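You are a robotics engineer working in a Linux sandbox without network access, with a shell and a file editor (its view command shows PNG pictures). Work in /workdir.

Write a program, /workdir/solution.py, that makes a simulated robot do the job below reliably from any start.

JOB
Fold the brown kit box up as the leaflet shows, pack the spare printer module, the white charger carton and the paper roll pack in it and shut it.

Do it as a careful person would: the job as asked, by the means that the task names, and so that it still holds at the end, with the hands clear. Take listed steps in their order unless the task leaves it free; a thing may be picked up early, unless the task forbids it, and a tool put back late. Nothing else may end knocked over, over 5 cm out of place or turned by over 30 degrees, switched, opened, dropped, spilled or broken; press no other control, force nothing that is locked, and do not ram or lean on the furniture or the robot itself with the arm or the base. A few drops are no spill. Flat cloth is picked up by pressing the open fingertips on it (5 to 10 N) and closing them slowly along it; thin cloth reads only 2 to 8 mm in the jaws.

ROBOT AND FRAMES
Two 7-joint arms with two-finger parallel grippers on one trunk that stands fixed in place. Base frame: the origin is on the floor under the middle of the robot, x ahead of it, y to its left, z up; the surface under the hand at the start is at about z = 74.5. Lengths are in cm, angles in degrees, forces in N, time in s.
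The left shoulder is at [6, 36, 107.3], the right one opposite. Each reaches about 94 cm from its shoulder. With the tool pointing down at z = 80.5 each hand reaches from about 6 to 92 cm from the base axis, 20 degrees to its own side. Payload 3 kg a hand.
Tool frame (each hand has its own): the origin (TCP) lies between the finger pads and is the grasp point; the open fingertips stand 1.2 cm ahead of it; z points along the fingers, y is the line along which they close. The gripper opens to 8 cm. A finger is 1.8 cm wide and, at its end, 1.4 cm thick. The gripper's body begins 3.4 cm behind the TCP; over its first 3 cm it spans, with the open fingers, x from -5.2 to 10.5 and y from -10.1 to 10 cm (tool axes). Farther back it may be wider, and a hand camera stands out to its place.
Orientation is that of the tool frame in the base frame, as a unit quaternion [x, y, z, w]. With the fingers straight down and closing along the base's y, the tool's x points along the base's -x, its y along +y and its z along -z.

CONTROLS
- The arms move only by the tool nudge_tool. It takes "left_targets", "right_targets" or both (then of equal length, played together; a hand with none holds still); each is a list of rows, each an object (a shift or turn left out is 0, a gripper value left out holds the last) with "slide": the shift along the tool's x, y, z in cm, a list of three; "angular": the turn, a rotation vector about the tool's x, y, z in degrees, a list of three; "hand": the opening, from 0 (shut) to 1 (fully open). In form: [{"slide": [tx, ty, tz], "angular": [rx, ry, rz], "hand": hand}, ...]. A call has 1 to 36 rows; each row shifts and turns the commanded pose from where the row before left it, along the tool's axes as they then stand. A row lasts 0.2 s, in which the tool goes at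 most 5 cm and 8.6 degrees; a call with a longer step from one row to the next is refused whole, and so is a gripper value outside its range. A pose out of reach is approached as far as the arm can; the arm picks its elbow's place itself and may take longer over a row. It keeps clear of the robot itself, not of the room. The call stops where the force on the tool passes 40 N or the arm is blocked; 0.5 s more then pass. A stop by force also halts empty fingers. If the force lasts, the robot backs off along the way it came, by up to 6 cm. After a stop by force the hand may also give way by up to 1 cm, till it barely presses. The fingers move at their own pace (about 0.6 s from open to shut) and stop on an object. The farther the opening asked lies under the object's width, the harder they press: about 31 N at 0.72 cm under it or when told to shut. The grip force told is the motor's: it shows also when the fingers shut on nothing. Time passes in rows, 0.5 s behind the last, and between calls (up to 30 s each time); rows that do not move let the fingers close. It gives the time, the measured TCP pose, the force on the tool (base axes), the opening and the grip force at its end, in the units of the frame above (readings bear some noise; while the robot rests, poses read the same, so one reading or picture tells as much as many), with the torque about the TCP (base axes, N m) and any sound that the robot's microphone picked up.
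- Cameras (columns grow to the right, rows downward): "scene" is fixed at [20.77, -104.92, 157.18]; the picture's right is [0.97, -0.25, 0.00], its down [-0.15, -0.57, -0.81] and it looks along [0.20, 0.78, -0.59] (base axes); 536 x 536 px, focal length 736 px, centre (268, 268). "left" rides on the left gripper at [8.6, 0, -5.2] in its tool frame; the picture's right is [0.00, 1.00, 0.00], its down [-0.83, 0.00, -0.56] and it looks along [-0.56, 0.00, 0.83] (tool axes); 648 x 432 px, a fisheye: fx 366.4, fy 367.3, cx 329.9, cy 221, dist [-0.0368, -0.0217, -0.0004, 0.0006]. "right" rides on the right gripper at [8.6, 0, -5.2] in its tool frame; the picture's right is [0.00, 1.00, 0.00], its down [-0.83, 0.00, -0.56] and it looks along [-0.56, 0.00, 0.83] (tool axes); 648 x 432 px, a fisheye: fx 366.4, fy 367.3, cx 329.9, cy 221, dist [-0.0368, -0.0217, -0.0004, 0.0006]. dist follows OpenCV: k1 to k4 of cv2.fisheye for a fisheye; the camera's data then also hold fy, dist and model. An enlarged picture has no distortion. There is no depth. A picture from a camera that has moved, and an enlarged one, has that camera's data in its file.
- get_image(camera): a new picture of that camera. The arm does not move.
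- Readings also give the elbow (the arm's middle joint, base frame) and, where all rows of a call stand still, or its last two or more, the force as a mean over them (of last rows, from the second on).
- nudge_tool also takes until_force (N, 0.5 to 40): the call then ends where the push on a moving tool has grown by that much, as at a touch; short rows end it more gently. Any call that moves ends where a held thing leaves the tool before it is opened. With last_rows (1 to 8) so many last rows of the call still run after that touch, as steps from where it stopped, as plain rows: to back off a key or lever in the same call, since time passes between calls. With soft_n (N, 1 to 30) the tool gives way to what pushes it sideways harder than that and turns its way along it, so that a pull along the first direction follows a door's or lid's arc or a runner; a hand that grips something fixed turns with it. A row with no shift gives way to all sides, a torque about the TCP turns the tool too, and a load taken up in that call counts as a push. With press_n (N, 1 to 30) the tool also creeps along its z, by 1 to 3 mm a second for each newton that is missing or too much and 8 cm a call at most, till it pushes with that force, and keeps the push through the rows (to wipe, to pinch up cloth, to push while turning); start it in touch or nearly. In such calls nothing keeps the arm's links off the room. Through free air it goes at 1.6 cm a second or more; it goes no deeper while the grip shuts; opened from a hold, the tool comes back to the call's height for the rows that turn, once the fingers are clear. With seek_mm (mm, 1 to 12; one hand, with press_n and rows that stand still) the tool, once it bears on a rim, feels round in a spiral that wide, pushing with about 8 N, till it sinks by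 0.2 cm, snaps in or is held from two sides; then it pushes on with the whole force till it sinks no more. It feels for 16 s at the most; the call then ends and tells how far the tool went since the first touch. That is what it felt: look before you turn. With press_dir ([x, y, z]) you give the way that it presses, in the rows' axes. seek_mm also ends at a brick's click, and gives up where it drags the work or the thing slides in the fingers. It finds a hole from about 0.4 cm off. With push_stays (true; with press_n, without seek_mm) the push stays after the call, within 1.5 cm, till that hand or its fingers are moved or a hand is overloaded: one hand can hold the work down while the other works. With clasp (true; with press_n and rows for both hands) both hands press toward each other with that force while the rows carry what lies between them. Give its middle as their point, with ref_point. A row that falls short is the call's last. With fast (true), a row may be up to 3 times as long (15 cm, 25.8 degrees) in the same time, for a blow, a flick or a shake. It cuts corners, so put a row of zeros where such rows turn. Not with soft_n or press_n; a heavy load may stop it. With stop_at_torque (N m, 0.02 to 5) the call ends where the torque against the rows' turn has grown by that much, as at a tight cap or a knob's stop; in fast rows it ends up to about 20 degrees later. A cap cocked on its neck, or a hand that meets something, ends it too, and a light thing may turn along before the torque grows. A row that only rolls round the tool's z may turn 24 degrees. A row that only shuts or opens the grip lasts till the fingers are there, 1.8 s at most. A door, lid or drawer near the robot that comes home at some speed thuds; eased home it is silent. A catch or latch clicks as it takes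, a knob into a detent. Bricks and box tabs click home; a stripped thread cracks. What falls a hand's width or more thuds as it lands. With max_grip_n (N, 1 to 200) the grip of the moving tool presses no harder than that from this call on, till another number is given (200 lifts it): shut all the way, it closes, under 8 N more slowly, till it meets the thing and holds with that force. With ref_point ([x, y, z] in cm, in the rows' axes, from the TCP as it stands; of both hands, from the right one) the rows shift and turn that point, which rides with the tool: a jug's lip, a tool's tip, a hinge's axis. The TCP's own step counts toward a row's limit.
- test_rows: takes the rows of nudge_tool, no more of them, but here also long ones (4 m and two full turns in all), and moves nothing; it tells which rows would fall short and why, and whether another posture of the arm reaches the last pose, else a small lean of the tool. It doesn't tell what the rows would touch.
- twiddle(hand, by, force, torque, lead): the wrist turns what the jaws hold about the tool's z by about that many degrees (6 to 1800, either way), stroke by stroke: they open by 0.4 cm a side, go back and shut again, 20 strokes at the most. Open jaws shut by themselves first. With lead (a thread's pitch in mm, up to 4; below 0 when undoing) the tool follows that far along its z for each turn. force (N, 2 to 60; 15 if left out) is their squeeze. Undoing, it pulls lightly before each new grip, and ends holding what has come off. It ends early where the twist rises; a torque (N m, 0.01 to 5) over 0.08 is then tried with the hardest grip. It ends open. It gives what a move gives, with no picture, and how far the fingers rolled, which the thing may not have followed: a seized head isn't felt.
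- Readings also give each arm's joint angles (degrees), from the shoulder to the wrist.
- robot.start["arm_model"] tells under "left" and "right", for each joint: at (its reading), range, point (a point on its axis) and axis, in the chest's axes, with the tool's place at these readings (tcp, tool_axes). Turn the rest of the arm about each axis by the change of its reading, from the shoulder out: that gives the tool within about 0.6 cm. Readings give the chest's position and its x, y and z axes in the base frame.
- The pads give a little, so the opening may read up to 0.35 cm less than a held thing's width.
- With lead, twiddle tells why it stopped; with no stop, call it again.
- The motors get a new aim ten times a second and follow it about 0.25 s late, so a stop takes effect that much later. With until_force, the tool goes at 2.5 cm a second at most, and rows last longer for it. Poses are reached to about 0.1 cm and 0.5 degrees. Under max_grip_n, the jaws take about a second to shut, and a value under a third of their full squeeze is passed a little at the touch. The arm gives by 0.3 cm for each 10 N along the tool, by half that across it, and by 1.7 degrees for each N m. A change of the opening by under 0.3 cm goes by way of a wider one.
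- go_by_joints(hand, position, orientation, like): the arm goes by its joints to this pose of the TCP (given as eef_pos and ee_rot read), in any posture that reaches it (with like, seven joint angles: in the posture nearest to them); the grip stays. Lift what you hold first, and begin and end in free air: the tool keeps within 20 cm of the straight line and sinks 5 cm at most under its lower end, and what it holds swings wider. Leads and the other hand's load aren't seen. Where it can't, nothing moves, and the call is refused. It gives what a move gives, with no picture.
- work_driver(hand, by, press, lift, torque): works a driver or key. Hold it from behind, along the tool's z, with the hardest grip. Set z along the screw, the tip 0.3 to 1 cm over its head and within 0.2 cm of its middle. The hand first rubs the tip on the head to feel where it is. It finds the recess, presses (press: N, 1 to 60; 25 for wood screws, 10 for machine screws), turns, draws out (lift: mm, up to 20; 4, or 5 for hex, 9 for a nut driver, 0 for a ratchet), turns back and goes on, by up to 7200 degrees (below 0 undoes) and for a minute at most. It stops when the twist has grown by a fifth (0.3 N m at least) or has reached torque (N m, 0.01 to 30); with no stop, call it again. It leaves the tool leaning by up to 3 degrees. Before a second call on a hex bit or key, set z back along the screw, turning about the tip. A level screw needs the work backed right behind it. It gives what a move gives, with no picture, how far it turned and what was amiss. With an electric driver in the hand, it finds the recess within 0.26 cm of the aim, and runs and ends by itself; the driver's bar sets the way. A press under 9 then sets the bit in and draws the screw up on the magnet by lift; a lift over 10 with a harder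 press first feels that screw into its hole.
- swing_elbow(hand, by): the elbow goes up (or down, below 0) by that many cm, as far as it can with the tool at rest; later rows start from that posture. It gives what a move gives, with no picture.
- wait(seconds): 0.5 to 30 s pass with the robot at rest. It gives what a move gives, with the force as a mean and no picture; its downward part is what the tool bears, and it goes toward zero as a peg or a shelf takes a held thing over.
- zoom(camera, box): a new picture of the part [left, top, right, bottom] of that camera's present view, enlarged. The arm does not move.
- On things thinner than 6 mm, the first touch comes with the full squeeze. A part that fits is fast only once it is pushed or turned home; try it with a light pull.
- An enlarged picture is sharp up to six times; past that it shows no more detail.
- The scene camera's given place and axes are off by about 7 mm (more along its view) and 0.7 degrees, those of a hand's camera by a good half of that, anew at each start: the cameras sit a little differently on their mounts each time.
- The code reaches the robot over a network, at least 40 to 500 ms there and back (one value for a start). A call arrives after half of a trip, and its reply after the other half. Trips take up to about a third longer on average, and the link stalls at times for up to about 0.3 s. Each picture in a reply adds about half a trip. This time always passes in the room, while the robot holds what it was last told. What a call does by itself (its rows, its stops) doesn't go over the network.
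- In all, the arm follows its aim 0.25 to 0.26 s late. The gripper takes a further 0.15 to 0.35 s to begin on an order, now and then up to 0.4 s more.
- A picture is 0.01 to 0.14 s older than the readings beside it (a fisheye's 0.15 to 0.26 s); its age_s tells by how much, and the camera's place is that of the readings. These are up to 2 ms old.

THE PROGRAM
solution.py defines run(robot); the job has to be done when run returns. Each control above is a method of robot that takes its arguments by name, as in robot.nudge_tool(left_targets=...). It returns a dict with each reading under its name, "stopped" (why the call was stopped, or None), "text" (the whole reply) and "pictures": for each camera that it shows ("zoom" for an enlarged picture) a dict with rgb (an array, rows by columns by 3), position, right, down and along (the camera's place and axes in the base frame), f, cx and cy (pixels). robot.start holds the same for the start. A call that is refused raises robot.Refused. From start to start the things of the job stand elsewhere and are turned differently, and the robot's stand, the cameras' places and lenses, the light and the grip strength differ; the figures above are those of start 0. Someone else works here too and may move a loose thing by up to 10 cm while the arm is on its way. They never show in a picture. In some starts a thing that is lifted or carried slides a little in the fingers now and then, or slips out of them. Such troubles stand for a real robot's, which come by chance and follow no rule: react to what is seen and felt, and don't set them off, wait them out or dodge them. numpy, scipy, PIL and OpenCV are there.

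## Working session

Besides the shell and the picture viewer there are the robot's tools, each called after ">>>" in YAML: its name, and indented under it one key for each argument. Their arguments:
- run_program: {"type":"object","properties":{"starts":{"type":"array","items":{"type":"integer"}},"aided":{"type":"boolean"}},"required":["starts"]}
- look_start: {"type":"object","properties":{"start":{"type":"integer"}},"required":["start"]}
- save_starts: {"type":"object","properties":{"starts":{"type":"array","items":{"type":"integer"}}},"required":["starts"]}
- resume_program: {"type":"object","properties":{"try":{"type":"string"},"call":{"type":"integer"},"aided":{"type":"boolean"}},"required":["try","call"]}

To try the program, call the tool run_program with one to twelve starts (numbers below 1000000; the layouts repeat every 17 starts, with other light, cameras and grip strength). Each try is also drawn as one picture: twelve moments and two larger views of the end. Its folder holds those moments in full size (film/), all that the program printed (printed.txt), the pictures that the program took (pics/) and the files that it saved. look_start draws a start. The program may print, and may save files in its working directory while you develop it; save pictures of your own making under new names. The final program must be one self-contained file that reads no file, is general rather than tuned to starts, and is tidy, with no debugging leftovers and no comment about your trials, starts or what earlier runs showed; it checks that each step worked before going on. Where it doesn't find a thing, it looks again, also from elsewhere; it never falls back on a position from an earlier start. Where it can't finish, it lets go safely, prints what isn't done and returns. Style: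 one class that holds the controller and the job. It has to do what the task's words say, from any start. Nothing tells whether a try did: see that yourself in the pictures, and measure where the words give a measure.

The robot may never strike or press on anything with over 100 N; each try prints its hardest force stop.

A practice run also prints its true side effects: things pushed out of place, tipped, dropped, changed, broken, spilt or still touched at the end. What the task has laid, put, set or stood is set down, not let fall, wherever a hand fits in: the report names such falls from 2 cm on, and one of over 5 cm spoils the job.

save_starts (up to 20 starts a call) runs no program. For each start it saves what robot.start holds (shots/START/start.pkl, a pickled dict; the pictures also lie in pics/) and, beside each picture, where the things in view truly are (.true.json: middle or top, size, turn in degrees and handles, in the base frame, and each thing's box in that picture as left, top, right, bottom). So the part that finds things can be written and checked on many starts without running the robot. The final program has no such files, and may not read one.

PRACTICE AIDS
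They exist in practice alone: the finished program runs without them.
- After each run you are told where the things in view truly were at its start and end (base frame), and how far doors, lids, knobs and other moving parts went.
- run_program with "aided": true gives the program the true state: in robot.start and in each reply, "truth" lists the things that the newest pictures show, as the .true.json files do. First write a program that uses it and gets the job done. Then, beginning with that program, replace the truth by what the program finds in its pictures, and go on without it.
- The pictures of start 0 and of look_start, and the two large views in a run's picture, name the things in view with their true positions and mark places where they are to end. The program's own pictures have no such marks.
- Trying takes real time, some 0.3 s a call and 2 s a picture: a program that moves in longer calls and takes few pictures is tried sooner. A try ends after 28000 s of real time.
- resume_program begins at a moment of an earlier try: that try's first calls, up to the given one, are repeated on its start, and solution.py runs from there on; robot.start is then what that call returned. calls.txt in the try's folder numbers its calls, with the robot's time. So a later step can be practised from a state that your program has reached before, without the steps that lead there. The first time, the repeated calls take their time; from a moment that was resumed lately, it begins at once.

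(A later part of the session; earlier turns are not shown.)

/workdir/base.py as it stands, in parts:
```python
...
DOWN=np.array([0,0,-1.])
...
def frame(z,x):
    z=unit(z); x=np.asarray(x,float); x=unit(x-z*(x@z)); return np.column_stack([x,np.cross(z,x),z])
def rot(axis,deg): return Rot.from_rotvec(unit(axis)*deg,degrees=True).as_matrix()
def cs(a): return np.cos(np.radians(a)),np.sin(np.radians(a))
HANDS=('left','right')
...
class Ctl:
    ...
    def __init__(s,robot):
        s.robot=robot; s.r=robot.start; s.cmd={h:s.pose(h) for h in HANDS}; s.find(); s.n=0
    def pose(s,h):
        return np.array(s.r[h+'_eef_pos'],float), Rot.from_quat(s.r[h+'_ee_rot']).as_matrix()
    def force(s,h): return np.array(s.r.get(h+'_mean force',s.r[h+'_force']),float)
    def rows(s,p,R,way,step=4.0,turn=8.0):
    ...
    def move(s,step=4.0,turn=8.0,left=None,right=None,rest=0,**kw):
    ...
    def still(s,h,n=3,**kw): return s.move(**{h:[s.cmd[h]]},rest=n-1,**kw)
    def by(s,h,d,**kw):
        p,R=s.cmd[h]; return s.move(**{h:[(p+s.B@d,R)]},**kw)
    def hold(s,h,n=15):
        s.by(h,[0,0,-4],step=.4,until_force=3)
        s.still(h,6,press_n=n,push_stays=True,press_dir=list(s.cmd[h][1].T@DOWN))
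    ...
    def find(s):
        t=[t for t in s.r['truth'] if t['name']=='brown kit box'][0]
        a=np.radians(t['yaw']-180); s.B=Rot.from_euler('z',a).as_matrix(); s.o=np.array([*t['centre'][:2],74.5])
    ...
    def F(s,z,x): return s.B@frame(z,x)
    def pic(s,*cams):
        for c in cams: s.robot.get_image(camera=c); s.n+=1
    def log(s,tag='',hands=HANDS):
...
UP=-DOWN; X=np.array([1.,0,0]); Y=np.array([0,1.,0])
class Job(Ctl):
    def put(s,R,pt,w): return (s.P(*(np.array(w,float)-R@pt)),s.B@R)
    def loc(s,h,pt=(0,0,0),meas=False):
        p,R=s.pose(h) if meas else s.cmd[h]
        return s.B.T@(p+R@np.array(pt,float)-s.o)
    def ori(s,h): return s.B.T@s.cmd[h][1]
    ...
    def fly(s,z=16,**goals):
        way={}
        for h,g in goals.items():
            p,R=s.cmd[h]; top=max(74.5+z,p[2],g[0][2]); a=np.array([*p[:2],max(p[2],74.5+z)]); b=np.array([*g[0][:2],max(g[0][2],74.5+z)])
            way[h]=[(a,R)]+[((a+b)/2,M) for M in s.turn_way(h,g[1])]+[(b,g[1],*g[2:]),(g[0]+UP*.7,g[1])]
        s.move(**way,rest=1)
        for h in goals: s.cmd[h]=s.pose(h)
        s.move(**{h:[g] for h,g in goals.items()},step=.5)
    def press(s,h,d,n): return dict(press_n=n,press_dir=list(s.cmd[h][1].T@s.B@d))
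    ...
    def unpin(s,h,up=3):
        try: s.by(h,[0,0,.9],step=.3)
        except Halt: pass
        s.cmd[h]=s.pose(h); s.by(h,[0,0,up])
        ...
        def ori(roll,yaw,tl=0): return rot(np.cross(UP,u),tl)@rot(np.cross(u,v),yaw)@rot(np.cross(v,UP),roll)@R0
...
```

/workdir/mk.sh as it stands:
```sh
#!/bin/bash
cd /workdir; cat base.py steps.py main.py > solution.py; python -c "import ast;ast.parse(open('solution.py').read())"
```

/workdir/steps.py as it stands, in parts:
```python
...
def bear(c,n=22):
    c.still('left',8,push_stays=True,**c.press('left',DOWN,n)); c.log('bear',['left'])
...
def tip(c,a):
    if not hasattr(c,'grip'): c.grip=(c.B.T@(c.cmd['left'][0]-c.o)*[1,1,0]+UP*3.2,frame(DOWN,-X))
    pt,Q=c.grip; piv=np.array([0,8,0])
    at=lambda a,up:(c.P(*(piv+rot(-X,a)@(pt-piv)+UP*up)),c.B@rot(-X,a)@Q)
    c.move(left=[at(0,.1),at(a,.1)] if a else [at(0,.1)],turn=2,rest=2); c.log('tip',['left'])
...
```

>>> resume_program:
  try: "046_start0"
  call: 163
  aided: true

```text
start 0: the program ran to its end; ended at 469 s after 35 calls; force stops 0; side effects: kit box front is still touched; kit box inner is still touched; picture: runs/047_start0/film.png
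truly, at the start (base frame, cm): brown kit box middle [42.0, -9.6, 74.6], turned 175.0 degrees; spare printer module middle [67.0, 12.7, 76.1], turned 109.0 degrees; brown kit box inside top [42.0, -9.8, 74.8], turned 175.0 degrees; white charger carton middle [32.3, 21.2, 75.9], turned -143.0 degrees; paper roll pack middle [46.4, 25.8, 76.0], turned 125.0 degrees; leaflet middle [75.0, -16.0, 87.8], turned -83.0 degrees; brown kit box left back ear middle [53.3, -21.1, 74.6], turned to 0.0 degrees (shut 90.0, open 0.0); brown kit box left side middle [54.2, -10.7, 74.6], turned to 0.0 degrees (shut 90.0, open 0.0); brown kit box left lid wing middle [51.4, -31.3, 74.6], turned to 0.0 degrees (shut 90.0, open 0.0); brown kit box back wall middle [41.1, -20.1, 74.6], turned to -0.0 degrees (shut 90.0, open 0.0); brown kit box left front ear middle [55.1, -0.2, 74.6], turned to -0.0 degrees (shut 90.0, open 0.0); marker pen middle [81.8, 22.0, 75.4], turned 160.0 degrees; brown kit box lid middle [40.3, -30.0, 74.6], turned to 0.0 degrees (shut 90.0, open 0.0); brown kit box front wall middle [43.0, 0.8, 74.6], turned to -0.0 degrees (shut 90.0, open 0.0); brown kit box lid flap middle [39.4, -39.4, 74.6], turned to 0.0 degrees (shut 90.0, open 0.0); brown kit box wall top middle [43.2, 3.7, 74.6], turned to -0.0 degrees (shut 90.0, open 0.0)
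truly, at the end (base frame, cm): brown kit box middle [50.3, -1.5, 74.6], turned 177.0 degrees; spare printer module middle [67.0, 12.7, 76.1], turned 109.0 degrees; brown kit box inside top [50.3, -1.7, 74.8], turned 177.0 degrees; white charger carton middle [32.3, 21.2, 75.9], turned -143.0 degrees; paper roll pack middle [46.4, 25.8, 76.0], turned 125.0 degrees; brown kit box right front ear middle [44.0, 6.4, 77.2], turned to 89.8 degrees (shut 90.0, open 0.0); brown kit box inner wall middle [50.7, 5.7, 77.3], turned to 96.7 degrees (shut 90.0, open 0.0); brown kit box front wall middle [50.7, 6.4, 77.2], turned to 90.3 degrees (shut 90.0, open 0.0); brown kit box wall top middle [50.7, 6.0, 79.8], turned to 83.8 degrees (shut 90.0, open 0.0); brown kit box right side middle [40.7, -1.0, 77.2], turned to 90.4 degrees (shut 90.0, open 0.0); brown kit box right lid wing middle [40.1, -21.6, 77.2], turned to 92.4 degrees (shut 90.0, open 0.0); brown kit box lid flap middle [48.8, -28.9, 77.9], turned to 95.0 degrees (shut 90.0, open 0.0); brown kit box lid middle [49.2, -21.9, 75.2], turned to 4.6 degrees (shut 90.0, open 0.0); brown kit box right back ear middle [43.1, -8.8, 77.2], turned to 87.8 degrees (shut 90.0, open 0.0); brown kit box left side middle [59.9, -2.0, 77.2], turned to 89.9 degrees (shut 90.0, open 0.0); brown kit box back wall middle [49.7, -12.0, 74.7], turned to -0.0 degrees (shut 90.0, open 0.0)
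truly, parts that move: brown kit box left back ear turns from 90 (shut) to 0 (open) degrees: 0 at the start, 0 to 86.3 on the way, 86.1 at the end; brown kit box left side turns from 90 (shut) to 0 (open) degrees: 0 at the start, 0 to 90 on the way, 89.9 at the end; brown kit box left lid wing turns from 90 (shut) to 0 (open) degrees: 0 at the start, 0 to 160.9 on the way, 92.2 at the end; brown kit box back wall turns from 90 (shut) to 0 (open) degrees: -0 at the start, -5.1 to 29.4 on the way, -0 at the end; brown kit box left front ear turns from 90 (shut) to 0 (open) degrees: -0 at the start, -0 to 89.8 on the way, 89.8 at the end; brown kit box lid turns from 90 (shut) to 0 (open) degrees: 0 at the start, 0 to 21.8 on the way, 4.6 at the end; brown kit box front wall turns from 90 (shut) to 0 (open) degrees: -0 at the start, -0 to 90.3 on the way, 90.3 at the end; brown kit box lid flap turns from 90 (shut) to 0 (open) degrees: 0 at the start, 0 to 167.3 on the way, 95 at the end
#1 380 tip l[-5.13  7.55  3.01] F[ 0.8  0.1 15. ] box[-0.1 -0.1  0.2] 174 t0 llw=80 l=6 lf=1 
#2 382 bear l[-5.12  7.54  3.  ] F[-3.8  2.2 25.1] ERR0.7,1 box[-0.1 -0.1  0.1] 174 t0 llw=80 l=6 lf=1 
#5 387 over r[  4.63 -21.84   4.26] F[ 2.8 -0.8  0.3] box[-0.3 -0.2  0.1] 173 t0 bw=1 llw=121 l=7 lf=1 
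#6 392 down r[  2.56 -21.77   2.39] F[1.8 0.8 2.1] box[-0.3 -0.3  0.2] 173 t0 llw=161 lf=1 
#7 395 off r[  7.31 -21.73  13.22] F[ 0.7 -0.8  0.1] box[-0.3 -0.3  0.2] 173 t0 llw=92 l=5 lf=1 
#8 396 tip l[-5.18  7.59  2.98] F[ 0.7 -2.4  6.2] box[-0.   0.1  0.2] 176 t0 llw=92 l=5 lf=1 
#9 399 carried l[-5.22  7.85  2.97] F[-0.8 -0.9  3.7] box[-0.   0.4  0.2] 176 t0 llw=92 l=5 lf=1 
#10 401 tip l[-5.29  8.26  2.99] F[ 0.3 -0.5  4.6] box[-0.   0.5  1. ] 176 t6 llw=92 l=5 lf=1 
#13 408 on r[ -0.04 -28.73   6.16] F[ 0.2 -0.9  0.9] box[-0.1  0.6  1. ] 176 t6 llw=92 l=5 lf=1 
#14 411 shut r[ -0.11 -28.3    6.16] F[-1.3  5.   0.1] box[-0.   0.3  1. ] 176 t6 llw=92 l=5 lf=61 
0.26
#15 415 roll r[  0.11 -25.34   5.64] F[-0.4 -2.3 -0.1] box[0.  0.6 0.9] 177 t6 llw=92 l=10 lf=122 
#17 421 tip l[-5.26  7.91  2.96] F[-1.   0.3  6. ] box[-0.   0.4  0.1] 176 t0 llw=92 l=6 lf=62 
#18 423 bear l[-5.25  7.89  2.95] F[-6.7  3.6 24.5] ERR0.7,1 box[-0.   0.4  0.1] 176 t0 llw=92 l=6 lf=62 
#19 426 over r[  0.05 -23.05   4.13] F[-0.2 -3.6  0.3] box[-0.   0.4  0.1] 176 t0 llw=92 l=5 lf=128 
#20 430 down r[  0.12 -20.81   2.23] F[ 1.  -0.5  1.9] box[0.1 0.4 0.2] 176 t0 llw=92 lf=167 
#21 433 off r[ -0.12 -25.74  13.16] F[-0.1  0.7 -0.9] box[0.1 0.4 0.1] 176 t0 llw=92 l=5 lf=95 
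#22 435 tip l[-5.29  8.23  2.94] F[-0.3 -0.6  0.3] box[-0.   0.5  1. ] 176 t6 llw=92 l=6 lf=95 
#25 443 on r[-10.64 -21.2    4.91] F[ 0.2 -0.1  0.5] box[-0.   0.5  1. ] 176 t6 l=6 lf=95 
#26 446 shut r[-10.61 -21.2    4.92] F[0.9 0.7 0.4] box[-0.2  0.4  0.9] 175 t6 bw=-5 l=6 lf=95 rlw=59 
0.26
#27 449 roll r[ -7.39 -21.23   5.05] F[-2.1 -0.8 -0.3] box[0.1 0.5 1. ] 177 t6 bw=-5 l=6 lf=95 rlw=120 
#29 456 tip l[-5.19  7.98  2.95] F[0.2 0.4 0.4] box[0.1 0.5 0.2] 176 t0 bw=1 l=7 lf=95 rlw=61 
#30 458 bear l[-5.17  7.95  2.92] F[-7.1  4.8 23.5] ERR0.8,1 box[0.1 0.5 0.1] 176 t0 bw=1 l=7 lf=95 rlw=61 
#31 460 over r[ -4.17 -21.98   4.16] F[-3.2 -0.3 -0.8] box[0.2 0.5 0.1] 177 t0 llw=92 l=4 lf=95 rlw=121 
#32 465 down r[ -2.12 -21.88   2.38] F[-0.4  0.1  2.5] box[0.3 0.5 0.2] 177 t0 llw=92 lf=95 rlw=163 
#33 468 off r[ -6.95 -21.96  13.49] F[-0.1  0.6  0.5] box[0.3 0.5 0.1] 177 t0 l=5 lf=95 rlw=92
```

```bash
cd /workdir
cat >> steps.py <<'E'
def on_lid(c,bw,l,s,tl,d=0,x=3.,off=0):
    e=lambda a:np.array([0,-cs(a)[0],cs(a)[1]]); n=e(bw+l-90)
    R=rot(X,tl)@frame(DOWN,-Y)
    pt=min(([k,0,1.2-d] for k in ((-.9,) if d else (-.9,.9))),key=lambda p:(R@p)@n)
    return c.put(R,pt,np.array([x,-7.88,.14])+5.17*e(bw)+s*e(bw+l)+(.14+off)*n)
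def raise_lid(c,edge):
    h='right'; tip(c,9)
    p,R=on_lid(c,9,5,edge,35,3)
    c.fly(right=(p-c.B@Y*4,R,.3)); c.move(right=[(p,R)],step=1,rest=1); c.log('under',[h])
    tip(c,0); bear(c)
    c.move(right=[on_lid(c,b,.65*b,edge,35,3) for b in (15,24,33)],step=1.5,rest=1); c.log('arc',[h])
    c.move(right=[on_lid(c,b,.65*b,edge-3,35) for b in (42,51,60)],step=1.5,rest=1); c.log('arc',[h])
def shut(c):
    h='right'; raise_lid(c,14.8)
    c.move(left=[(*c.cmd['left'],.4)],rest=4); c.log('let go')
    R=rot(-X,25)@frame(DOWN,Y); E=[-.9,0,1.2]
    c.move(left=[c.put(c.ori('left'),E,[-4,8,7]),c.put(R,E,[-4,10,7]),(*c.put(R,E,[-4,10,3.8]),.3),c.put(R,E,[-4,8.3,3.8])],step=2,rest=1); c.log('block')
    for w in ([(72,36,9,42),(84,38,6.5,45)],[(90,45,6.5,40),(90,60,8,30)],[(90,70,9,24)],[(90,77,10,18)],[(90,83,11,12)],[(90,87,12,8)]):
        c.move(right=[on_lid(c,*a) for a in w],step=1,rest=1); c.log(str(w[-1]))
    c.still(h,8,**c.press(h,DOWN,12)); c.log('press')
    c.by(h,[0,0,3],step=.5,rest=3); c.log('up')
    c.move(right=[(c.cmd[h][0]+[0,-10,22],c.cmd[h][1])],left=[(c.cmd['left'][0]+[0,10,10],c.cmd['left'][1])],rest=10); c.log('away')
E
cat > main.py <<'E'
def main(c):
    c.quiet=("ear","side","front","inner","top")
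    c.grip=(c.loc('left')*[1,1,0]+UP*3.3,frame(DOWN,-X))
    shut(c)
    c.pic('scene','right')
E
./mk.sh; tail -3 runs/047_start0/calls.txt
```

```text
196 468.2 s nudge_tool
197 468.4 s get_image
198 468.7 s get_image
```

>>> resume_program:
  try: "047_start0"
  call: 196
  aided: true

```text
start 0: the program ran to its end; ended at 514 s after 21 calls; force stops 0; side effects: none; picture: runs/048_start0/film.png
truly, at the start (base frame, cm): brown kit box middle [42.0, -9.6, 74.6], turned 175.0 degrees; spare printer module middle [67.0, 12.7, 76.1], turned 109.0 degrees; brown kit box inside top [42.0, -9.8, 74.8], turned 175.0 degrees; white charger carton middle [32.3, 21.2, 75.9], turned -143.0 degrees; paper roll pack middle [46.4, 25.8, 76.0], turned 125.0 degrees; leaflet middle [75.0, -16.0, 87.8], turned -83.0 degrees; brown kit box left back ear middle [53.3, -21.1, 74.6], turned to 0.0 degrees (shut 90.0, open 0.0); brown kit box left side middle [54.2, -10.7, 74.6], turned to 0.0 degrees (shut 90.0, open 0.0); brown kit box left lid wing middle [51.4, -31.3, 74.6], turned to 0.0 degrees (shut 90.0, open 0.0); brown kit box back wall middle [41.1, -20.1, 74.6], turned to -0.0 degrees (shut 90.0, open 0.0); brown kit box left front ear middle [55.1, -0.2, 74.6], turned to -0.0 degrees (shut 90.0, open 0.0); marker pen middle [81.8, 22.0, 75.4], turned 160.0 degrees; brown kit box lid middle [40.3, -30.0, 74.6], turned to 0.0 degrees (shut 90.0, open 0.0); brown kit box front wall middle [43.0, 0.8, 74.6], turned to -0.0 degrees (shut 90.0, open 0.0); brown kit box lid flap middle [39.4, -39.4, 74.6], turned to 0.0 degrees (shut 90.0, open 0.0); brown kit box wall top middle [43.2, 3.7, 74.6], turned to -0.0 degrees (shut 90.0, open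 0.0)
truly, at the end (base frame, cm): brown kit box middle [50.0, 10.7, 74.6], turned -178.0 degrees; spare printer module middle [67.0, 12.7, 76.1], turned 109.0 degrees; brown kit box inside top [50.1, 10.5, 74.8], turned -178.0 degrees; white charger carton middle [32.3, 21.2, 75.9], turned -143.0 degrees; paper roll pack middle [46.4, 25.8, 76.0], turned 125.0 degrees; brown kit box wall top middle [49.8, 18.3, 79.8], turned to 87.5 degrees (shut 90.0, open 0.0); brown kit box inner wall middle [49.8, 17.9, 77.3], turned to 91.7 degrees (shut 90.0, open 0.0); brown kit box front wall middle [49.8, 18.6, 77.2], turned to 89.5 degrees (shut 90.0, open 0.0); brown kit box right side middle [40.4, 10.4, 77.2], turned to 90.4 degrees (shut 90.0, open 0.0); brown kit box left side middle [59.6, 10.9, 77.2], turned to 91.5 degrees (shut 90.0, open 0.0); brown kit box right back ear middle [43.5, 2.8, 77.2], turned to 87.6 degrees (shut 90.0, open 0.0); brown kit box left back ear middle [57.0, 3.1, 77.1], turned to 86.7 degrees (shut 90.0, open 0.0); brown kit box lid flap middle [50.7, -14.1, 84.8], turned to 95.4 degrees (shut 90.0, open 0.0); brown kit box back wall middle [50.3, 0.3, 75.4], turned to 17.2 degrees (shut 90.0, open 0.0); brown kit box left lid wing middle [59.7, -7.8, 81.5], turned to 92.1 degrees (shut 90.0, open 0.0); brown kit box lid middle [50.6, -8.7, 79.6], turned to 10.3 degrees (shut 90.0, open 0.0)
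truly, parts that move: brown kit box left back ear turns from 90 (shut) to 0 (open) degrees: 0 at the start, 0 to 88 on the way, 86.7 at the end; brown kit box left side turns from 90 (shut) to 0 (open) degrees: 0 at the start, 0 to 91.5 on the way, 91.5 at the end; brown kit box left lid wing turns from 90 (shut) to 0 (open) degrees: 0 at the start, 0 to 160.9 on the way, 92.1 at the end; brown kit box back wall turns from 90 (shut) to 0 (open) degrees: -0 at the start, -7.1 to 62.5 on the way, 17.2 at the end; brown kit box left front ear turns from 90 (shut) to 0 (open) degrees: -0 at the start, -0 to 89.8 on the way, 89.6 at the end; brown kit box lid turns from 90 (shut) to 0 (open) degrees: 0 at the start, 0 to 33.4 on the way, 10.3 at the end; brown kit box front wall turns from 90 (shut) to 0 (open) degrees: -0 at the start, -0 to 90.3 on the way, 89.5 at the end; brown kit box lid flap turns from 90 (shut) to 0 (open) degrees: 0 at the start, 0 to 167.3 on the way, 95.4 at the end
#1 470 tip l[-5.04  7.97  2.9 ] F[ 1.1 -0.3 12.8] box[-0.   0.1  1.3] 177 t8 l=5 lf=95 rlw=92 
#4 476 under r[  3.02 -27.37   2.65] F[ 1.4 -0.7  0.4] box[-0.   0.1  1.3] 177 t9 llw=92 l=6 lf=110 rlw=92 
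#5 478 tip l[-5.02  7.6   2.88] F[-1.1  3.7 13.8] box[0.  0.  0.1] 177 t0 llw=92 l=10 lf=95 rlw=92 
#6 480 bear l[-5.02  7.59  2.88] F[-1.4  3.5 21. ] box[0.  0.  0.1] 177 t0 llw=92 l=10 lf=95 rlw=92 
#7 484 arc r[  3.09 -21.01  13.32] F[-0.6 -0.2 -0.7] box[0.  0.  0.2] 177 t0 bw=31 llw=92 l=23 lf=95 rlw=92 
#8 486 arc r[  3.23 -10.53  17.  ] F[-0.1 -0.6  0.5] box[0.  0.  0.2] 177 t1 bw=62 llw=92 l=33 lf=95 rlw=92 
#9 488 let go l[-5.21  7.58  2.02] F[-1.7  1.5  8.8] r[  3.26 -10.53  16.98] F[ 0.2 -0.7  0. ] box[0.  1.1 0.3] 178 t1 bw=59 llw=92 l=31 lf=95 rlw=92 
#10 493 block l[-4.24  9.74  4.26] F[-0.3  0.4  0.1] r[  3.26 -10.47  16.97] F[ 0.1 -0.3 -0.1] box[-0.9 12.2  0.1] -179 t0 bw=18 llw=92 l=9 lf=95 
#11 495 (84, 38, 6.5, 45) l[-4.24  9.77  4.26] F[ 0.2  0.2 -0.2] r[ 3.2  -6.9  11.24] F[ 0.3  0.  -0.3] box[-0.9 12.2  0.1] -179 t0 bw=18 llw=92 l=9 lf=95 rlw=92 
#12 497 (90, 60, 8, 30) l[-4.23  9.74  4.28] F[-0.5  0.7 -0.5] r[ 3.19 -2.71 10.2 ] F[-0.   0.7 -0.3] box[-0.9 12.1  0.1] -179 t0 bw=18 llw=92 l=9 lf=95 rlw=92 
#13 500 (90, 70, 9, 24) l[-4.22  9.72  4.29] F[0.4 0.9 0.6] r[ 3.23  0.55 10.13] F[-0.9 -0.3 -0.1] box[-0.9 12.2  0.1] -179 t0 bw=17 llw=92 l=13 lf=124 
#14 502 (90, 77, 10, 18) l[-4.2   9.7   4.29] F[0.4 0.1 0.2] r[3.14 1.91 9.28] F[-0.7 -0.5  0.2] box[-0.9 12.2  0.1] -179 t0 bw=17 llw=92 l=10 
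#15 503 (90, 83, 11, 12) l[-4.2   9.71  4.3 ] F[ 0.2 -0.7  0.3] r[3.34 3.24 8.28] F[-0.   0.3  0.6] box[-0.9 12.2  0.1] -179 t0 bw=17 llw=92 l=10 
#16 504 (90, 87, 12, 8) l[-4.2   9.71  4.3 ] F[0.1 0.4 0.5] r[3.21 4.46 7.49] F[0.2 1.3 0.4] box[-0.9 12.2  0.1] -179 t0 bw=17 llw=92 l=10 
#17 506 press l[-4.22  9.7   4.31] F[ 0.   0.1 -0.2] r[3.21 4.58 5.98] F[-3.1 -1.1  7.2] box[-0.9 12.2  0.1] -178 t0 bw=17 llw=92 l=10 
#18 509 up l[-4.2  9.7  4.3] F[-0.   0.2 -0.1] r[3.19 4.41 8.44] F[ 0.2  0.1 -0.2] box[-0.9 12.2  0.1] -178 t0 bw=17 llw=92 l=10 
#19 513 away l[-4.54 19.58 14.11] F[-0.1 -0.1 -0.3] r[ 3.76 -5.63 30.55] F[-0.1 -0.1  0.1] box[-0.9 12.2  0.1] -178 t0 bw=17 llw=92 lf=95
```

```bash
cd /workdir
python3 - <<'E'
b=open('base.py').read()
b=b.replace("s.cmd={h:s.pose(h) for h in HANDS}; s.find(); s.n=0","s.cmd={}; [s.sync(h) for h in HANDS]; s.find(); s.n=0")
b=b.replace("    def force(s,h)","""    def sync(s,h):
        p,R=s.pose(h); f=R.T@s.force(h); s.cmd[h]=(p-R@(f*[.015,.015,.03]),R)
    def force(s,h)""")
open('base.py','w').write(b)
s=open('steps.py').read()
s=s[:s.index('def shut(c)')]
s+='''def shut(c):
    h='right'; raise_lid(c,14.8)
    c.move(right=[on_lid(c,*a) for a in ((42,27,11.8,35),(25,15,11.8,45))],step=2,rest=1); c.log('rest',[h])
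    tip(c,0); c.move(left=[(*c.cmd['left'],.4)],rest=4); c.log('let go')
    R=rot(-X,25)@frame(DOWN,Y); E=[0,0,1.2]
    c.move(left=[c.put(c.ori('left'),E,[-4,7.5,8]),(*c.put(R,E,[-4,7.9,7.5]),.2)],step=2,rest=1); c.hold('left',18); c.log('block')
    for w in ([(42,27,11.8,35),(60,36,11.8,35)],[(72,36,9,42),(84,38,6.5,45)],[(90,45,6.5,40),(90,60,8,30)],[(90,70,9,24)],[(90,77,10,18)],[(90,83,11,12)],[(90,87,12,8)]):
        c.move(right=[on_lid(c,*a) for a in w],step=1,rest=1); c.log(str(w[-1]))
    c.still(h,8,**c.press(h,DOWN,12)); c.log('press')
    c.by(h,[0,0,3],step=.5,rest=3); c.log('up')
    c.unpin('left')
    c.move(right=[(c.cmd[h][0]+[0,-10,22],c.cmd[h][1])],left=[(c.cmd['left'][0]+[0,10,10],c.cmd['left'][1])],rest=10); c.log('away')
'''
open('steps.py','w').write(s)
E
sed -i 's/UP\*3.3/UP*2.92/' main.py; ./mk.sh
```

```text
(no output)
```

>>> resume_program:
  try: "047_start0"
  call: 196
  aided: true

```text
start 0: the program ran to its end; ended at 513 s after 20 calls; force stops 1, the hardest at 44 N; side effects: kit box front is still touched; kit box roll is still touched; kit box lid is still touched; kit box flap is still touched; picture: runs/049_start0/film.png
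truly, at the start (base frame, cm): brown kit box middle [42.0, -9.6, 74.6], turned 175.0 degrees; spare printer module middle [67.0, 12.7, 76.1], turned 109.0 degrees; brown kit box inside top [42.0, -9.8, 74.8], turned 175.0 degrees; white charger carton middle [32.3, 21.2, 75.9], turned -143.0 degrees; paper roll pack middle [46.4, 25.8, 76.0], turned 125.0 degrees; leaflet middle [75.0, -16.0, 87.8], turned -83.0 degrees; brown kit box left back ear middle [53.3, -21.1, 74.6], turned to 0.0 degrees (shut 90.0, open 0.0); brown kit box left side middle [54.2, -10.7, 74.6], turned to 0.0 degrees (shut 90.0, open 0.0); brown kit box left lid wing middle [51.4, -31.3, 74.6], turned to 0.0 degrees (shut 90.0, open 0.0); brown kit box back wall middle [41.1, -20.1, 74.6], turned to -0.0 degrees (shut 90.0, open 0.0); brown kit box left front ear middle [55.1, -0.2, 74.6], turned to -0.0 degrees (shut 90.0, open 0.0); marker pen middle [81.8, 22.0, 75.4], turned 160.0 degrees; brown kit box lid middle [40.3, -30.0, 74.6], turned to 0.0 degrees (shut 90.0, open 0.0); brown kit box front wall middle [43.0, 0.8, 74.6], turned to -0.0 degrees (shut 90.0, open 0.0); brown kit box lid flap middle [39.4, -39.4, 74.6], turned to 0.0 degrees (shut 90.0, open 0.0); brown kit box wall top middle [43.2, 3.7, 74.6], turned to -0.0 degrees (shut 90.0, open 0.0)
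truly, at the end (base frame, cm): brown kit box middle [50.5, -1.1, 74.6], turned 178.0 degrees; spare printer module middle [67.0, 12.7, 76.1], turned 109.0 degrees; brown kit box inside top [50.4, -1.3, 74.8], turned 178.0 degrees; white charger carton middle [32.3, 21.2, 75.9], turned -143.0 degrees; paper roll pack middle [46.4, 25.8, 76.0], turned 125.0 degrees; brown kit box wall top middle [50.7, 6.5, 79.7], turned to 93.9 degrees (shut 90.0, open 0.0); brown kit box lid flap middle [50.7, 5.6, 81.9], turned to 96.1 degrees (shut 90.0, open 0.0); brown kit box right front ear middle [44.0, 6.7, 77.2], turned to 89.6 degrees (shut 90.0, open 0.0); brown kit box lid middle [50.4, -1.8, 81.9], turned to 72.9 degrees (shut 90.0, open 0.0); brown kit box front wall middle [50.7, 6.8, 77.2], turned to 89.9 degrees (shut 90.0, open 0.0); brown kit box inner wall middle [50.7, 6.1, 77.2], turned to 85.3 degrees (shut 90.0, open 0.0); brown kit box left lid wing middle [59.6, -1.3, 80.1], turned to 92.1 degrees (shut 90.0, open 0.0); brown kit box left side middle [60.1, -1.4, 77.2], turned to 89.7 degrees (shut 90.0, open 0.0); brown kit box right lid wing middle [41.3, -0.6, 80.1], turned to 92.3 degrees (shut 90.0, open 0.0); brown kit box right side middle [40.8, -0.7, 77.2], turned to 90.0 degrees (shut 90.0, open 0.0); brown kit box left back ear middle [57.0, -8.8, 77.2], turned to 91.5 degrees (shut 90.0, open 0.0)
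truly, parts that move: brown kit box left back ear turns from 90 (shut) to 0 (open) degrees: 0 at the start, 0 to 95.4 on the way, 91.5 at the end; brown kit box left side turns from 90 (shut) to 0 (open) degrees: 0 at the start, 0 to 89.9 on the way, 89.7 at the end; brown kit box left lid wing turns from 90 (shut) to 0 (open) degrees: 0 at the start, 0 to 92.2 on the way, 92.1 at the end; brown kit box back wall turns from 90 (shut) to 0 (open) degrees: -0 at the start, -0 to 90.5 on the way, 90.5 at the end; brown kit box left front ear turns from 90 (shut) to 0 (open) degrees: -0 at the start, -0 to -0 on the way, -0 at the end; brown kit box lid turns from 90 (shut) to 0 (open) degrees: 0 at the start, 0 to 73.1 on the way, 72.9 at the end; brown kit box front wall turns from 90 (shut) to 0 (open) degrees: -0 at the start, -0 to 90.5 on the way, 89.9 at the end; brown kit box lid flap turns from 90 (shut) to 0 (open) degrees: 0 at the start, 0 to 108.2 on the way, 96.1 at the end
#1 470 tip l[-5.12  8.    2.92] F[ 0.6 -1.6  4. ] box[-0.1  0.1  1.3] 177 t8 l=5 lf=95 rlw=92 
#4 476 under r[  3.06 -27.36   2.61] F[ 1.1 -0.6  0.3] box[-0.1  0.2  1.3] 177 t8 llw=92 l=6 lf=108 rlw=92 
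#5 478 tip l[-5.14  7.59  2.9 ] F[0.2 2.2 4.1] box[-0.1 -0.   0.2] 177 t0 llw=92 l=10 lf=95 rlw=92 
#6 480 bear l[-5.14  7.56  2.89] F[-5.4  4.6 20.8] box[-0.1 -0.   0.1] 177 t0 llw=92 l=10 lf=95 rlw=92 
#7 484 arc r[  3.09 -21.02  13.33] F[ 0.5  0.2 -1.2] box[-0.1 -0.   0.2] 177 t0 bw=32 llw=92 l=23 lf=95 rlw=92 
#8 486 arc r[  3.33 -10.54  17.01] F[ 0.3 -2.3 -0.6] box[-0.1 -0.   0.2] 177 t0 bw=63 llw=92 l=33 lf=95 rlw=92 
#9 489 rest r[  3.16 -23.56  10.34] F[0.5 0.  0.7] box[-0.1 -0.   0.2] 177 t0 bw=27 llw=92 l=14 lf=95 rlw=92 
#10 490 tip l[-5.1   7.55  2.86] F[-1.  -0.1  7.5] box[-0.1 -0.   0.1] 177 t0 bw=27 llw=92 l=14 lf=95 rlw=92 
#11 493 let go l[-5.11  7.55  2.86] F[-0.1 -0.   0.1] r[  3.2  -23.52  10.33] F[-0.1 -0.1 -0. ] box[-0.1 -0.   0.1] 177 t0 bw=27 llw=92 l=14 lf=95 rlw=92 
#14 501 block l[-4.18  8.54  6.42] F[-4.5  1.2 16.1] r[  3.17 -23.53  10.36] F[-0.1 -0.2 -0. ] box[-0.1 -0.   0.2] 177 t0 bw=27 llw=92 l=14 lf=95 rlw=92 
#15 505 (60, 36, 11.8, 35) l[-4.15  8.54  6.41] F[-5.   1.9 16.7] r[  3.17 -11.27  17.27] F[ 0.3 -0.3 -0.1] ERR0.7,0 box[-0.1 -0.   0.3] 177 t1 bw=62 llw=92 l=30 lf=95 rlw=92 
#16 507 (84, 38, 6.5, 45) l[-4.14  8.6   6.39] F[-2.5  1.1 17.4] r[ 3.1  -6.89 11.57] F[ 0.6 -1.1  1. ] box[0.  0.  0.1] 177 t0 bw=82 llw=92 l=38 lf=95 rlw=92 
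#17 509 (90, 60, 8, 30) l[-4.13  8.64  6.38] F[-2.9  1.7 20.3] r[ 3.14 -2.73 10.54] F[ 0.3 -1.   0.5] ERR0.6,0 box[0.  0.  0.3] 177 t1 bw=90 llw=92 l=55 lf=95 rlw=92 
#18 511 (90, 70, 9, 24) l[-4.11  8.56  6.38] F[-2.5  1.1 18.3] r[ 3.26  0.47 10.42] F[ 1.  -1.  -0.1] ERR0.6,0 box[0.  0.  0.2] 177 t0 llw=92 l=66 lf=95 rlw=92 
#19 512 (90, 77, 10, 18) l[-4.11  8.59  6.38] F[-3.3  2.5 17.9] r[3.26 1.77 9.62] F[-3.  -6.1  5.8] ERR0.8,0 box[0.  0.  0.2] 177 t1 llw=92 l=73 lf=97 rlw=92 
STOP stopped in row 3 (right hand): the force on the tool passed its limit at 44 N (the readings are from after the stop); the commanded pose is now the measured one
#20 513  l[-4.    8.9   6.37] F[-1.3  1.9  3.2] ERR0.6,0 r[3.34 2.63 9.63] F[0.1 0.1 1.1] box[0.2 0.4 0.1] 178 t0 llw=92 l=73 lf=96 rlw=92 stop
HALT
```

```bash
cd /workdir; python3 - <<'E'
s=open('steps.py').read()
s=s.replace("[-4,7.9,7.5]","[-4,7.2,7.5]")
i=s.index("    for w in ([(42,27,11.8,35),(60,36")
j=s.index("    c.move(right=[(c.cmd[h][0]+[0,-10,22]")
s=s[:i]+'''    for w in ([(42,27,11.8,35),(60,36,11.8,35),(72,36,9,42),(84,38,6.5,45)],[(90,45,6.5,40),(90,60,8.5,25),(90,66,9.5,15)],[(88,72,9.5,10)]):
        c.move(right=[on_lid(c,*a) for a in w],step=1,rest=1); c.log(str(w[-1]))
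    c.move(right=[on_lid(c,88,83,9.5,5)],step=.4,until_force=10); c.log('tuck')
    c.unpin('left'); c.by('left',[0,8,3]); c.log('left off')
    c.move(right=[on_lid(c,90,92,9.5,2)],step=.4,until_force=12); c.log('home')
    c.still(h,8,**c.press(h,DOWN,15)); c.log('press')
    c.by(h,[0,0,3],step=.5,rest=3); c.log('up')
'''+s[j:]
open('steps.py','w').write(s)
E
./mk.sh
```

```text
(no output)
```

>>> resume_program:
  try: "047_start0"
  call: 196
  aided: true

```text
start 0: the program ran to its end; ended at 508 s after 16 calls; force stops 1, the hardest at 42 N; side effects: kit box roll is still touched; kit box lid is still touched; kit box flap is still touched; picture: runs/050_start0/film.png
truly, at the start (base frame, cm): brown kit box middle [42.0, -9.6, 74.6], turned 175.0 degrees; spare printer module middle [67.0, 12.7, 76.1], turned 109.0 degrees; brown kit box inside top [42.0, -9.8, 74.8], turned 175.0 degrees; white charger carton middle [32.3, 21.2, 75.9], turned -143.0 degrees; paper roll pack middle [46.4, 25.8, 76.0], turned 125.0 degrees; leaflet middle [75.0, -16.0, 87.8], turned -83.0 degrees; brown kit box left back ear middle [53.3, -21.1, 74.6], turned to 0.0 degrees (shut 90.0, open 0.0); brown kit box left side middle [54.2, -10.7, 74.6], turned to 0.0 degrees (shut 90.0, open 0.0); brown kit box left lid wing middle [51.4, -31.3, 74.6], turned to 0.0 degrees (shut 90.0, open 0.0); brown kit box back wall middle [41.1, -20.1, 74.6], turned to -0.0 degrees (shut 90.0, open 0.0); brown kit box left front ear middle [55.1, -0.2, 74.6], turned to -0.0 degrees (shut 90.0, open 0.0); marker pen middle [81.8, 22.0, 75.4], turned 160.0 degrees; brown kit box lid middle [40.3, -30.0, 74.6], turned to 0.0 degrees (shut 90.0, open 0.0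); brown kit box front wall middle [43.0, 0.8, 74.6], turned to -0.0 degrees (shut 90.0, open 0.0); brown kit box lid flap middle [39.4, -39.4, 74.6], turned to 0.0 degrees (shut 90.0, open 0.0); brown kit box wall top middle [43.2, 3.7, 74.6], turned to -0.0 degrees (shut 90.0, open 0.0)
truly, at the end (base frame, cm): brown kit box middle [50.7, -0.3, 74.6], turned -179.0 degrees; spare printer module middle [67.0, 12.7, 76.1], turned 109.0 degrees; brown kit box inside top [50.7, -0.5, 74.8], turned -179.0 degrees; white charger carton middle [32.3, 21.2, 75.9], turned -143.0 degrees; paper roll pack middle [46.4, 25.8, 76.0], turned 125.0 degrees; brown kit box lid middle [50.7, -3.2, 85.1], turned to 44.1 degrees (shut 90.0, open 0.0); brown kit box wall top middle [50.6, 7.3, 79.8], turned to 84.4 degrees (shut 90.0, open 0.0); brown kit box right front ear middle [43.9, 7.2, 77.2], turned to 89.6 degrees (shut 90.0, open 0.0); brown kit box inner wall middle [50.6, 6.9, 77.3], turned to 94.7 degrees (shut 90.0, open 0.0); brown kit box front wall middle [50.6, 7.6, 77.2], turned to 89.9 degrees (shut 90.0, open 0.0); brown kit box left lid wing middle [59.8, -1.4, 84.0], turned to 92.1 degrees (shut 90.0, open 0.0); brown kit box lid flap middle [50.6, 3.3, 88.9], turned to 96.0 degrees (shut 90.0, open 0.0); brown kit box left back ear middle [57.6, -7.8, 77.2], turned to 89.6 degrees (shut 90.0, open 0.0); brown kit box back wall middle [50.8, -8.2, 77.2], turned to 89.3 degrees (shut 90.0, open 0.0); brown kit box right side middle [41.0, -0.4, 77.2], turned to 90.0 degrees (shut 90.0, open 0.0); brown kit box right lid wing middle [41.6, -1.6, 84.0], turned to 92.3 degrees (shut 90.0, open 0.0)
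truly, parts that move: brown kit box left back ear turns from 90 (shut) to 0 (open) degrees: 0 at the start, 0 to 89.6 on the way, 89.6 at the end; brown kit box left side turns from 90 (shut) to 0 (open) degrees: 0 at the start, 0 to 89.9 on the way, 89.9 at the end; brown kit box left lid wing turns from 90 (shut) to 0 (open) degrees: 0 at the start, 0 to 92.2 on the way, 92.1 at the end; brown kit box back wall turns from 90 (shut) to 0 (open) degrees: -0 at the start, -0 to 89.6 on the way, 89.3 at the end; brown kit box left front ear turns from 90 (shut) to 0 (open) degrees: -0 at the start, -0 to -0 on the way, -0 at the end; brown kit box lid turns from 90 (shut) to 0 (open) degrees: 0 at the start, 0 to 44.9 on the way, 44.1 at the end; brown kit box front wall turns from 90 (shut) to 0 (open) degrees: -0 at the start, -0 to 90.3 on the way, 89.9 at the end; brown kit box lid flap turns from 90 (shut) to 0 (open) degrees: 0 at the start, 0 to 108.5 on the way, 96 at the end
#1 470 tip l[-5.12  8.    2.92] F[ 0.6 -1.6  4. ] box[-0.1  0.1  1.3] 177 t8 l=5 lf=95 rlw=92 
#4 476 under r[  2.98 -27.29   2.63] F[ 0.4 -1.5  0.1] box[-0.1  0.2  1.3] 177 t8 llw=92 l=7 lf=108 rlw=92 
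#5 478 tip l[-5.16  7.6   2.89] F[-0.2  2.2  4.6] box[-0.1 -0.   0.2] 177 t0 llw=92 l=10 lf=95 rlw=92 
#6 480 bear l[-5.16  7.56  2.88] F[-5.1  4.8 20.8] box[-0.1 -0.   0.1] 177 t0 llw=92 l=10 lf=95 rlw=92 
#7 484 arc r[  3.11 -21.01  13.38] F[ 0.1 -1.  -0.9] box[-0.1 -0.   0.2] 177 t0 bw=32 llw=92 l=22 lf=95 rlw=92 
#8 486 arc r[  3.29 -10.51  16.98] F[ 0.2 -0.8  0.2] box[0.  0.  0.2] 177 t1 bw=63 llw=92 l=32 lf=95 rlw=92 
#9 489 rest r[  3.14 -23.53  10.38] F[-1.2  0.2  0.3] box[ 0.  -0.1  0.2] 177 t0 bw=27 llw=92 l=14 lf=95 rlw=92 
#10 490 tip l[-5.11  7.54  2.87] F[-2.1 -0.   6.6] box[0.  0.  0.1] 177 t0 bw=27 llw=92 l=14 lf=95 rlw=92 
#11 493 let go l[-5.12  7.54  2.87] F[-0.3  0.1  0.1] r[  3.17 -23.51  10.37] F[ 0.  -0.1 -0.1] box[-0.1 -0.   0.1] 177 t0 bw=27 llw=92 l=14 lf=95 rlw=92 
#14 501 block l[-4.27  7.85  6.73] F[-4.6  1.  17.1] r[  3.16 -23.52  10.39] F[ 0.  -0.1  0.1] box[-0.1 -0.   0.2] 177 t0 bw=27 llw=92 l=14 lf=95 rlw=92 
#15 506 (84, 38, 6.5, 45) l[-4.21  7.81  6.73] F[-5.1  2.  19.2] r[ 3.13 -6.91 11.43] F[ 0.3 -0.8  1.4] box[0.  0.  0.1] 177 t0 bw=83 llw=92 l=36 lf=95 rlw=92 
STOP stopped in row 7 (right hand): the force on the tool passed its limit at 42 N (the readings are from after the stop); the commanded pose is now the measured one
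#16 508  l[-4.06  8.8   6.77] F[1.1 1.  1.4] ERR1.2,1 r[ 4.   -2.89 11.47] F[ 0.2  1.8 -0.5] box[0.4 1.1 0.2] -179 t1 bw=90 llw=92 l=45 lf=96 rlw=92 stop
HALT
```

```bash
cd /workdir
python3 - <<'E'
s=open('steps.py').read()
s=s.replace("R=rot(-X,25)@frame(DOWN,Y); E=[0,0,1.2]","R=rot(-X,42)@frame(DOWN,Y); E=[.9,0,1.2]").replace("[-4,7.2,7.5]","[-4,7.65,7]")
i=s.index("    for w in ([(42,27,11.8,35),(60,36")
j=s.index("    c.move(right=[on_lid(c,90,92")
s=s[:i]+'''    for w in ([(42,27,11.8,35),(60,36,11.8,35),(72,36,9,42),(84,38,6.5,45)],[(89,45,6.5,40),(89,60,8.5,25)]):
        c.move(right=[on_lid(c,*a) for a in w],step=1,rest=1); c.log(str(w[-1]))
    c.unpin('left',1); c.by('left',[0,8,3]); c.log('left off')
    c.move(right=[on_lid(c,82,73,8.5,15)],step=.6,rest=1); c.log('back')
    c.move(right=[on_lid(c,80,92,8.5,8)],step=.4,until_force=8); c.log('tuck')
'''+s[j:].replace("90,92,9.5,2","88,94,8.5,2")
open('steps.py','w').write(s)
E
./mk.sh
```

```text
(no output)
```

>>> resume_program:
  try: "047_start0"
  call: 196
  aided: true

```text
start 0: the program ran to its end; ended at 526 s after 27 calls; force stops 0; side effects: none; picture: runs/051_start0/film.png
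truly, at the start (base frame, cm): brown kit box middle [42.0, -9.6, 74.6], turned 175.0 degrees; spare printer module middle [67.0, 12.7, 76.1], turned 109.0 degrees; brown kit box inside top [42.0, -9.8, 74.8], turned 175.0 degrees; white charger carton middle [32.3, 21.2, 75.9], turned -143.0 degrees; paper roll pack middle [46.4, 25.8, 76.0], turned 125.0 degrees; leaflet middle [75.0, -16.0, 87.8], turned -83.0 degrees; brown kit box left back ear middle [53.3, -21.1, 74.6], turned to 0.0 degrees (shut 90.0, open 0.0); brown kit box left side middle [54.2, -10.7, 74.6], turned to 0.0 degrees (shut 90.0, open 0.0); brown kit box left lid wing middle [51.4, -31.3, 74.6], turned to 0.0 degrees (shut 90.0, open 0.0); brown kit box back wall middle [41.1, -20.1, 74.6], turned to -0.0 degrees (shut 90.0, open 0.0); brown kit box left front ear middle [55.1, -0.2, 74.6], turned to -0.0 degrees (shut 90.0, open 0.0); marker pen middle [81.8, 22.0, 75.4], turned 160.0 degrees; brown kit box lid middle [40.3, -30.0, 74.6], turned to 0.0 degrees (shut 90.0, open 0.0); brown kit box front wall middle [43.0, 0.8, 74.6], turned to -0.0 degrees (shut 90.0, open 0.0); brown kit box lid flap middle [39.4, -39.4, 74.6], turned to 0.0 degrees (shut 90.0, open 0.0); brown kit box wall top middle [43.2, 3.7, 74.6], turned to -0.0 degrees (shut 90.0, open 0.0)
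truly, at the end (base frame, cm): brown kit box middle [50.4, -0.3, 74.6], turned 179.0 degrees; spare printer module middle [67.0, 12.7, 76.1], turned 109.0 degrees; brown kit box inside top [50.4, -0.5, 74.8], turned 179.0 degrees; white charger carton middle [32.3, 21.2, 75.9], turned -143.0 degrees; paper roll pack middle [46.4, 25.8, 76.0], turned 125.0 degrees; brown kit box lid flap middle [50.2, -6.6, 92.5], turned to 94.9 degrees (shut 90.0, open 0.0); brown kit box lid middle [50.2, -10.0, 85.9], turned to 50.6 degrees (shut 90.0, open 0.0); brown kit box left lid wing middle [59.3, -8.2, 85.8], turned to 91.6 degrees (shut 90.0, open 0.0); brown kit box wall top middle [50.5, 7.3, 79.8], turned to 84.7 degrees (shut 90.0, open 0.0); brown kit box right lid wing middle [41.1, -7.9, 85.8], turned to 91.6 degrees (shut 90.0, open 0.0); brown kit box front wall middle [50.5, 7.6, 77.2], turned to 89.5 degrees (shut 90.0, open 0.0); brown kit box right front ear middle [43.8, 7.4, 77.2], turned to 89.6 degrees (shut 90.0, open 0.0); brown kit box inner wall middle [50.5, 6.9, 77.3], turned to 94.5 degrees (shut 90.0, open 0.0); brown kit box left back ear middle [57.0, -8.2, 77.2], turned to 87.1 degrees (shut 90.0, open 0.0); brown kit box back wall middle [50.2, -9.9, 76.6], turned to 50.7 degrees (shut 90.0, open 0.0); brown kit box right back ear middle [43.4, -7.9, 77.2], turned to 88.0 degrees (shut 90.0, open 0.0)
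truly, parts that move: brown kit box left back ear turns from 90 (shut) to 0 (open) degrees: 0 at the start, 0 to 90.1 on the way, 87.1 at the end; brown kit box left side turns from 90 (shut) to 0 (open) degrees: 0 at the start, 0 to 89.9 on the way, 89.9 at the end; brown kit box left lid wing turns from 90 (shut) to 0 (open) degrees: 0 at the start, 0 to 92.2 on the way, 91.6 at the end; brown kit box back wall turns from 90 (shut) to 0 (open) degrees: -0 at the start, -0 to 90.5 on the way, 50.7 at the end; brown kit box left front ear turns from 90 (shut) to 0 (open) degrees: -0 at the start, -0 to -0 on the way, -0 at the end; brown kit box lid turns from 90 (shut) to 0 (open) degrees: 0 at the start, 0 to 94.9 on the way, 50.6 at the end; brown kit box front wall turns from 90 (shut) to 0 (open) degrees: -0 at the start, -0 to 90.4 on the way, 89.5 at the end; brown kit box lid flap turns from 90 (shut) to 0 (open) degrees: 0 at the start, 0 to 108.2 on the way, 94.9 at the end
6 -1.6  4. ] box[-0.1  0.1  1.3] 177 t8 l=5 lf=95 rlw=92 
#4 476 under r[  3.06 -27.36   2.61] F[ 1.1 -0.6  0.3] box[-0.1  0.2  1.3] 177 t8 llw=92 l=6 lf=108 rlw=92 
#5 478 tip l[-5.14  7.59  2.9 ] F[0.2 2.2 4.1] box[-0.1 -0.   0.2] 177 t0 llw=92 l=10 lf=95 rlw=92 
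#6 480 bear l[-5.14  7.56  2.89] F[-5.4  4.6 20.8] box[-0.1 -0.   0.1] 177 t0 llw=92 l=10 lf=95 rlw=92 
#7 484 arc r[  3.09 -21.02  13.33] F[ 0.5  0.2 -1.2] box[-0.1 -0.   0.2] 177 t0 bw=32 llw=92 l=23 lf=95 rlw=92 
#8 486 arc r[  3.32 -10.51  17.  ] F[ 0.4 -2.3 -0.6] box[-0.1 -0.   0.2] 177 t0 bw=63 llw=92 l=33 lf=95 rlw=92 
#9 489 rest r[  3.14 -23.53  10.35] F[0.5 0.  0.8] box[-0.1 -0.   0.2] 177 t0 bw=27 llw=92 l=14 lf=95 rlw=92 
#10 490 tip l[-5.1   7.54  2.87] F[-1.5 -0.1  6.5] box[0.  0.  0.1] 177 t0 bw=27 llw=92 l=14 lf=95 rlw=92 
#11 493 let go l[-5.11  7.55  2.87] F[-0.3  0.   0.2] r[  3.18 -23.5   10.34] F[-0.  -0.2 -0.1] box[-0.1 -0.   0.1] 177 t0 bw=27 llw=92 l=14 lf=95 rlw=92 
#14 501 block l[-4.22  7.84  6.89] F[-2.3 -0.4 16.1] r[  3.15 -23.55  10.35] F[-0.2 -0.3 -0.1] box[-0.1 -0.   0.2] 177 t0 bw=27 llw=92 l=13 lf=95 rlw=92 
#15 506 (84, 38, 6.5, 45) l[-4.2   7.83  6.89] F[-2.4 -2.1 20. ] r[ 3.12 -6.95 11.42] F[-0.2 -1.5  0.8] box[-0.1 -0.   0.2] 177 t0 bw=82 llw=92 l=38 lf=95 rlw=92 
#16 508 (89, 60, 8.5, 25) l[-4.19  7.95  6.87] F[-2.9  1.6 19.7] r[ 3.26 -2.42 10.87] F[-0.1 -1.6  1. ] box[0.  0.  0.4] 177 t2 bw=90 llw=92 l=55 lf=95 rlw=92 
#19 512 left off l[-4.14 15.83 11.17] F[ 0.2  0.1 -0.8] r[ 3.27 -2.39 10.89] F[ 0.9 -1.  -0.3] box[-0.   0.3  0.1] 178 t0 bw=90 llw=92 l=53 lf=95 rlw=92 
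#20 513 back l[-4.16 15.79 11.18] F[-0.1 -0.1  0.2] r[ 3.2  -2.48 10.3 ] F[0.3 0.2 1.7] box[-0.   0.4  0.1] 178 t0 bw=90 llw=92 l=57 lf=95 rlw=92 
#21 515 tuck l[-4.16 15.77 11.21] F[-0.   0.6 -0.8] r[ 3.29 -1.91  8.52] F[1.  0.1 1.7] box[-0.   0.4  0.1] 178 t0 bw=90 llw=92 l=72 lf=95 stop
#22 516 home l[-4.16 15.77 11.21] F[-0.5  0.2 -0.1] r[ 3.27 -1.61  8.46] F[-0.2 -0.4  1.3] ERR0.3,3 box[-0.1  1.   0.1] 179 t0 bw=88 llw=92 l=75 lf=95 stop
#23 519 press l[-4.17 15.78 11.22] F[0.  0.1 0.1] r[ 3.15 -1.74  6.5 ] F[-0.3  1.   4.4] ERR0.4,4 box[-0.   0.9  0.1] 179 t0 bw=88 llw=92 l=95 lf=95 
#24 521 up l[-4.15 15.77 11.21] F[-0.  -0.1 -0.5] r[ 3.21 -1.72  8.98] F[ 0.1 -0.9  0.5] ERR0.3,4 box[0.  1.1 0.1] 179 t0 bw=86 llw=92 l=74 lf=95 
#25 525 away l[-4.7  26.17 21.11] F[ 0.1 -0.2  0. ] r[  3.76 -10.14  31.92] F[-0.1 -0.2  0.3] ERR1.7,4 box[0.  1.2 0.1] 179 t0 bw=51 llw=92 l=51 lf=95 rlw=92
```

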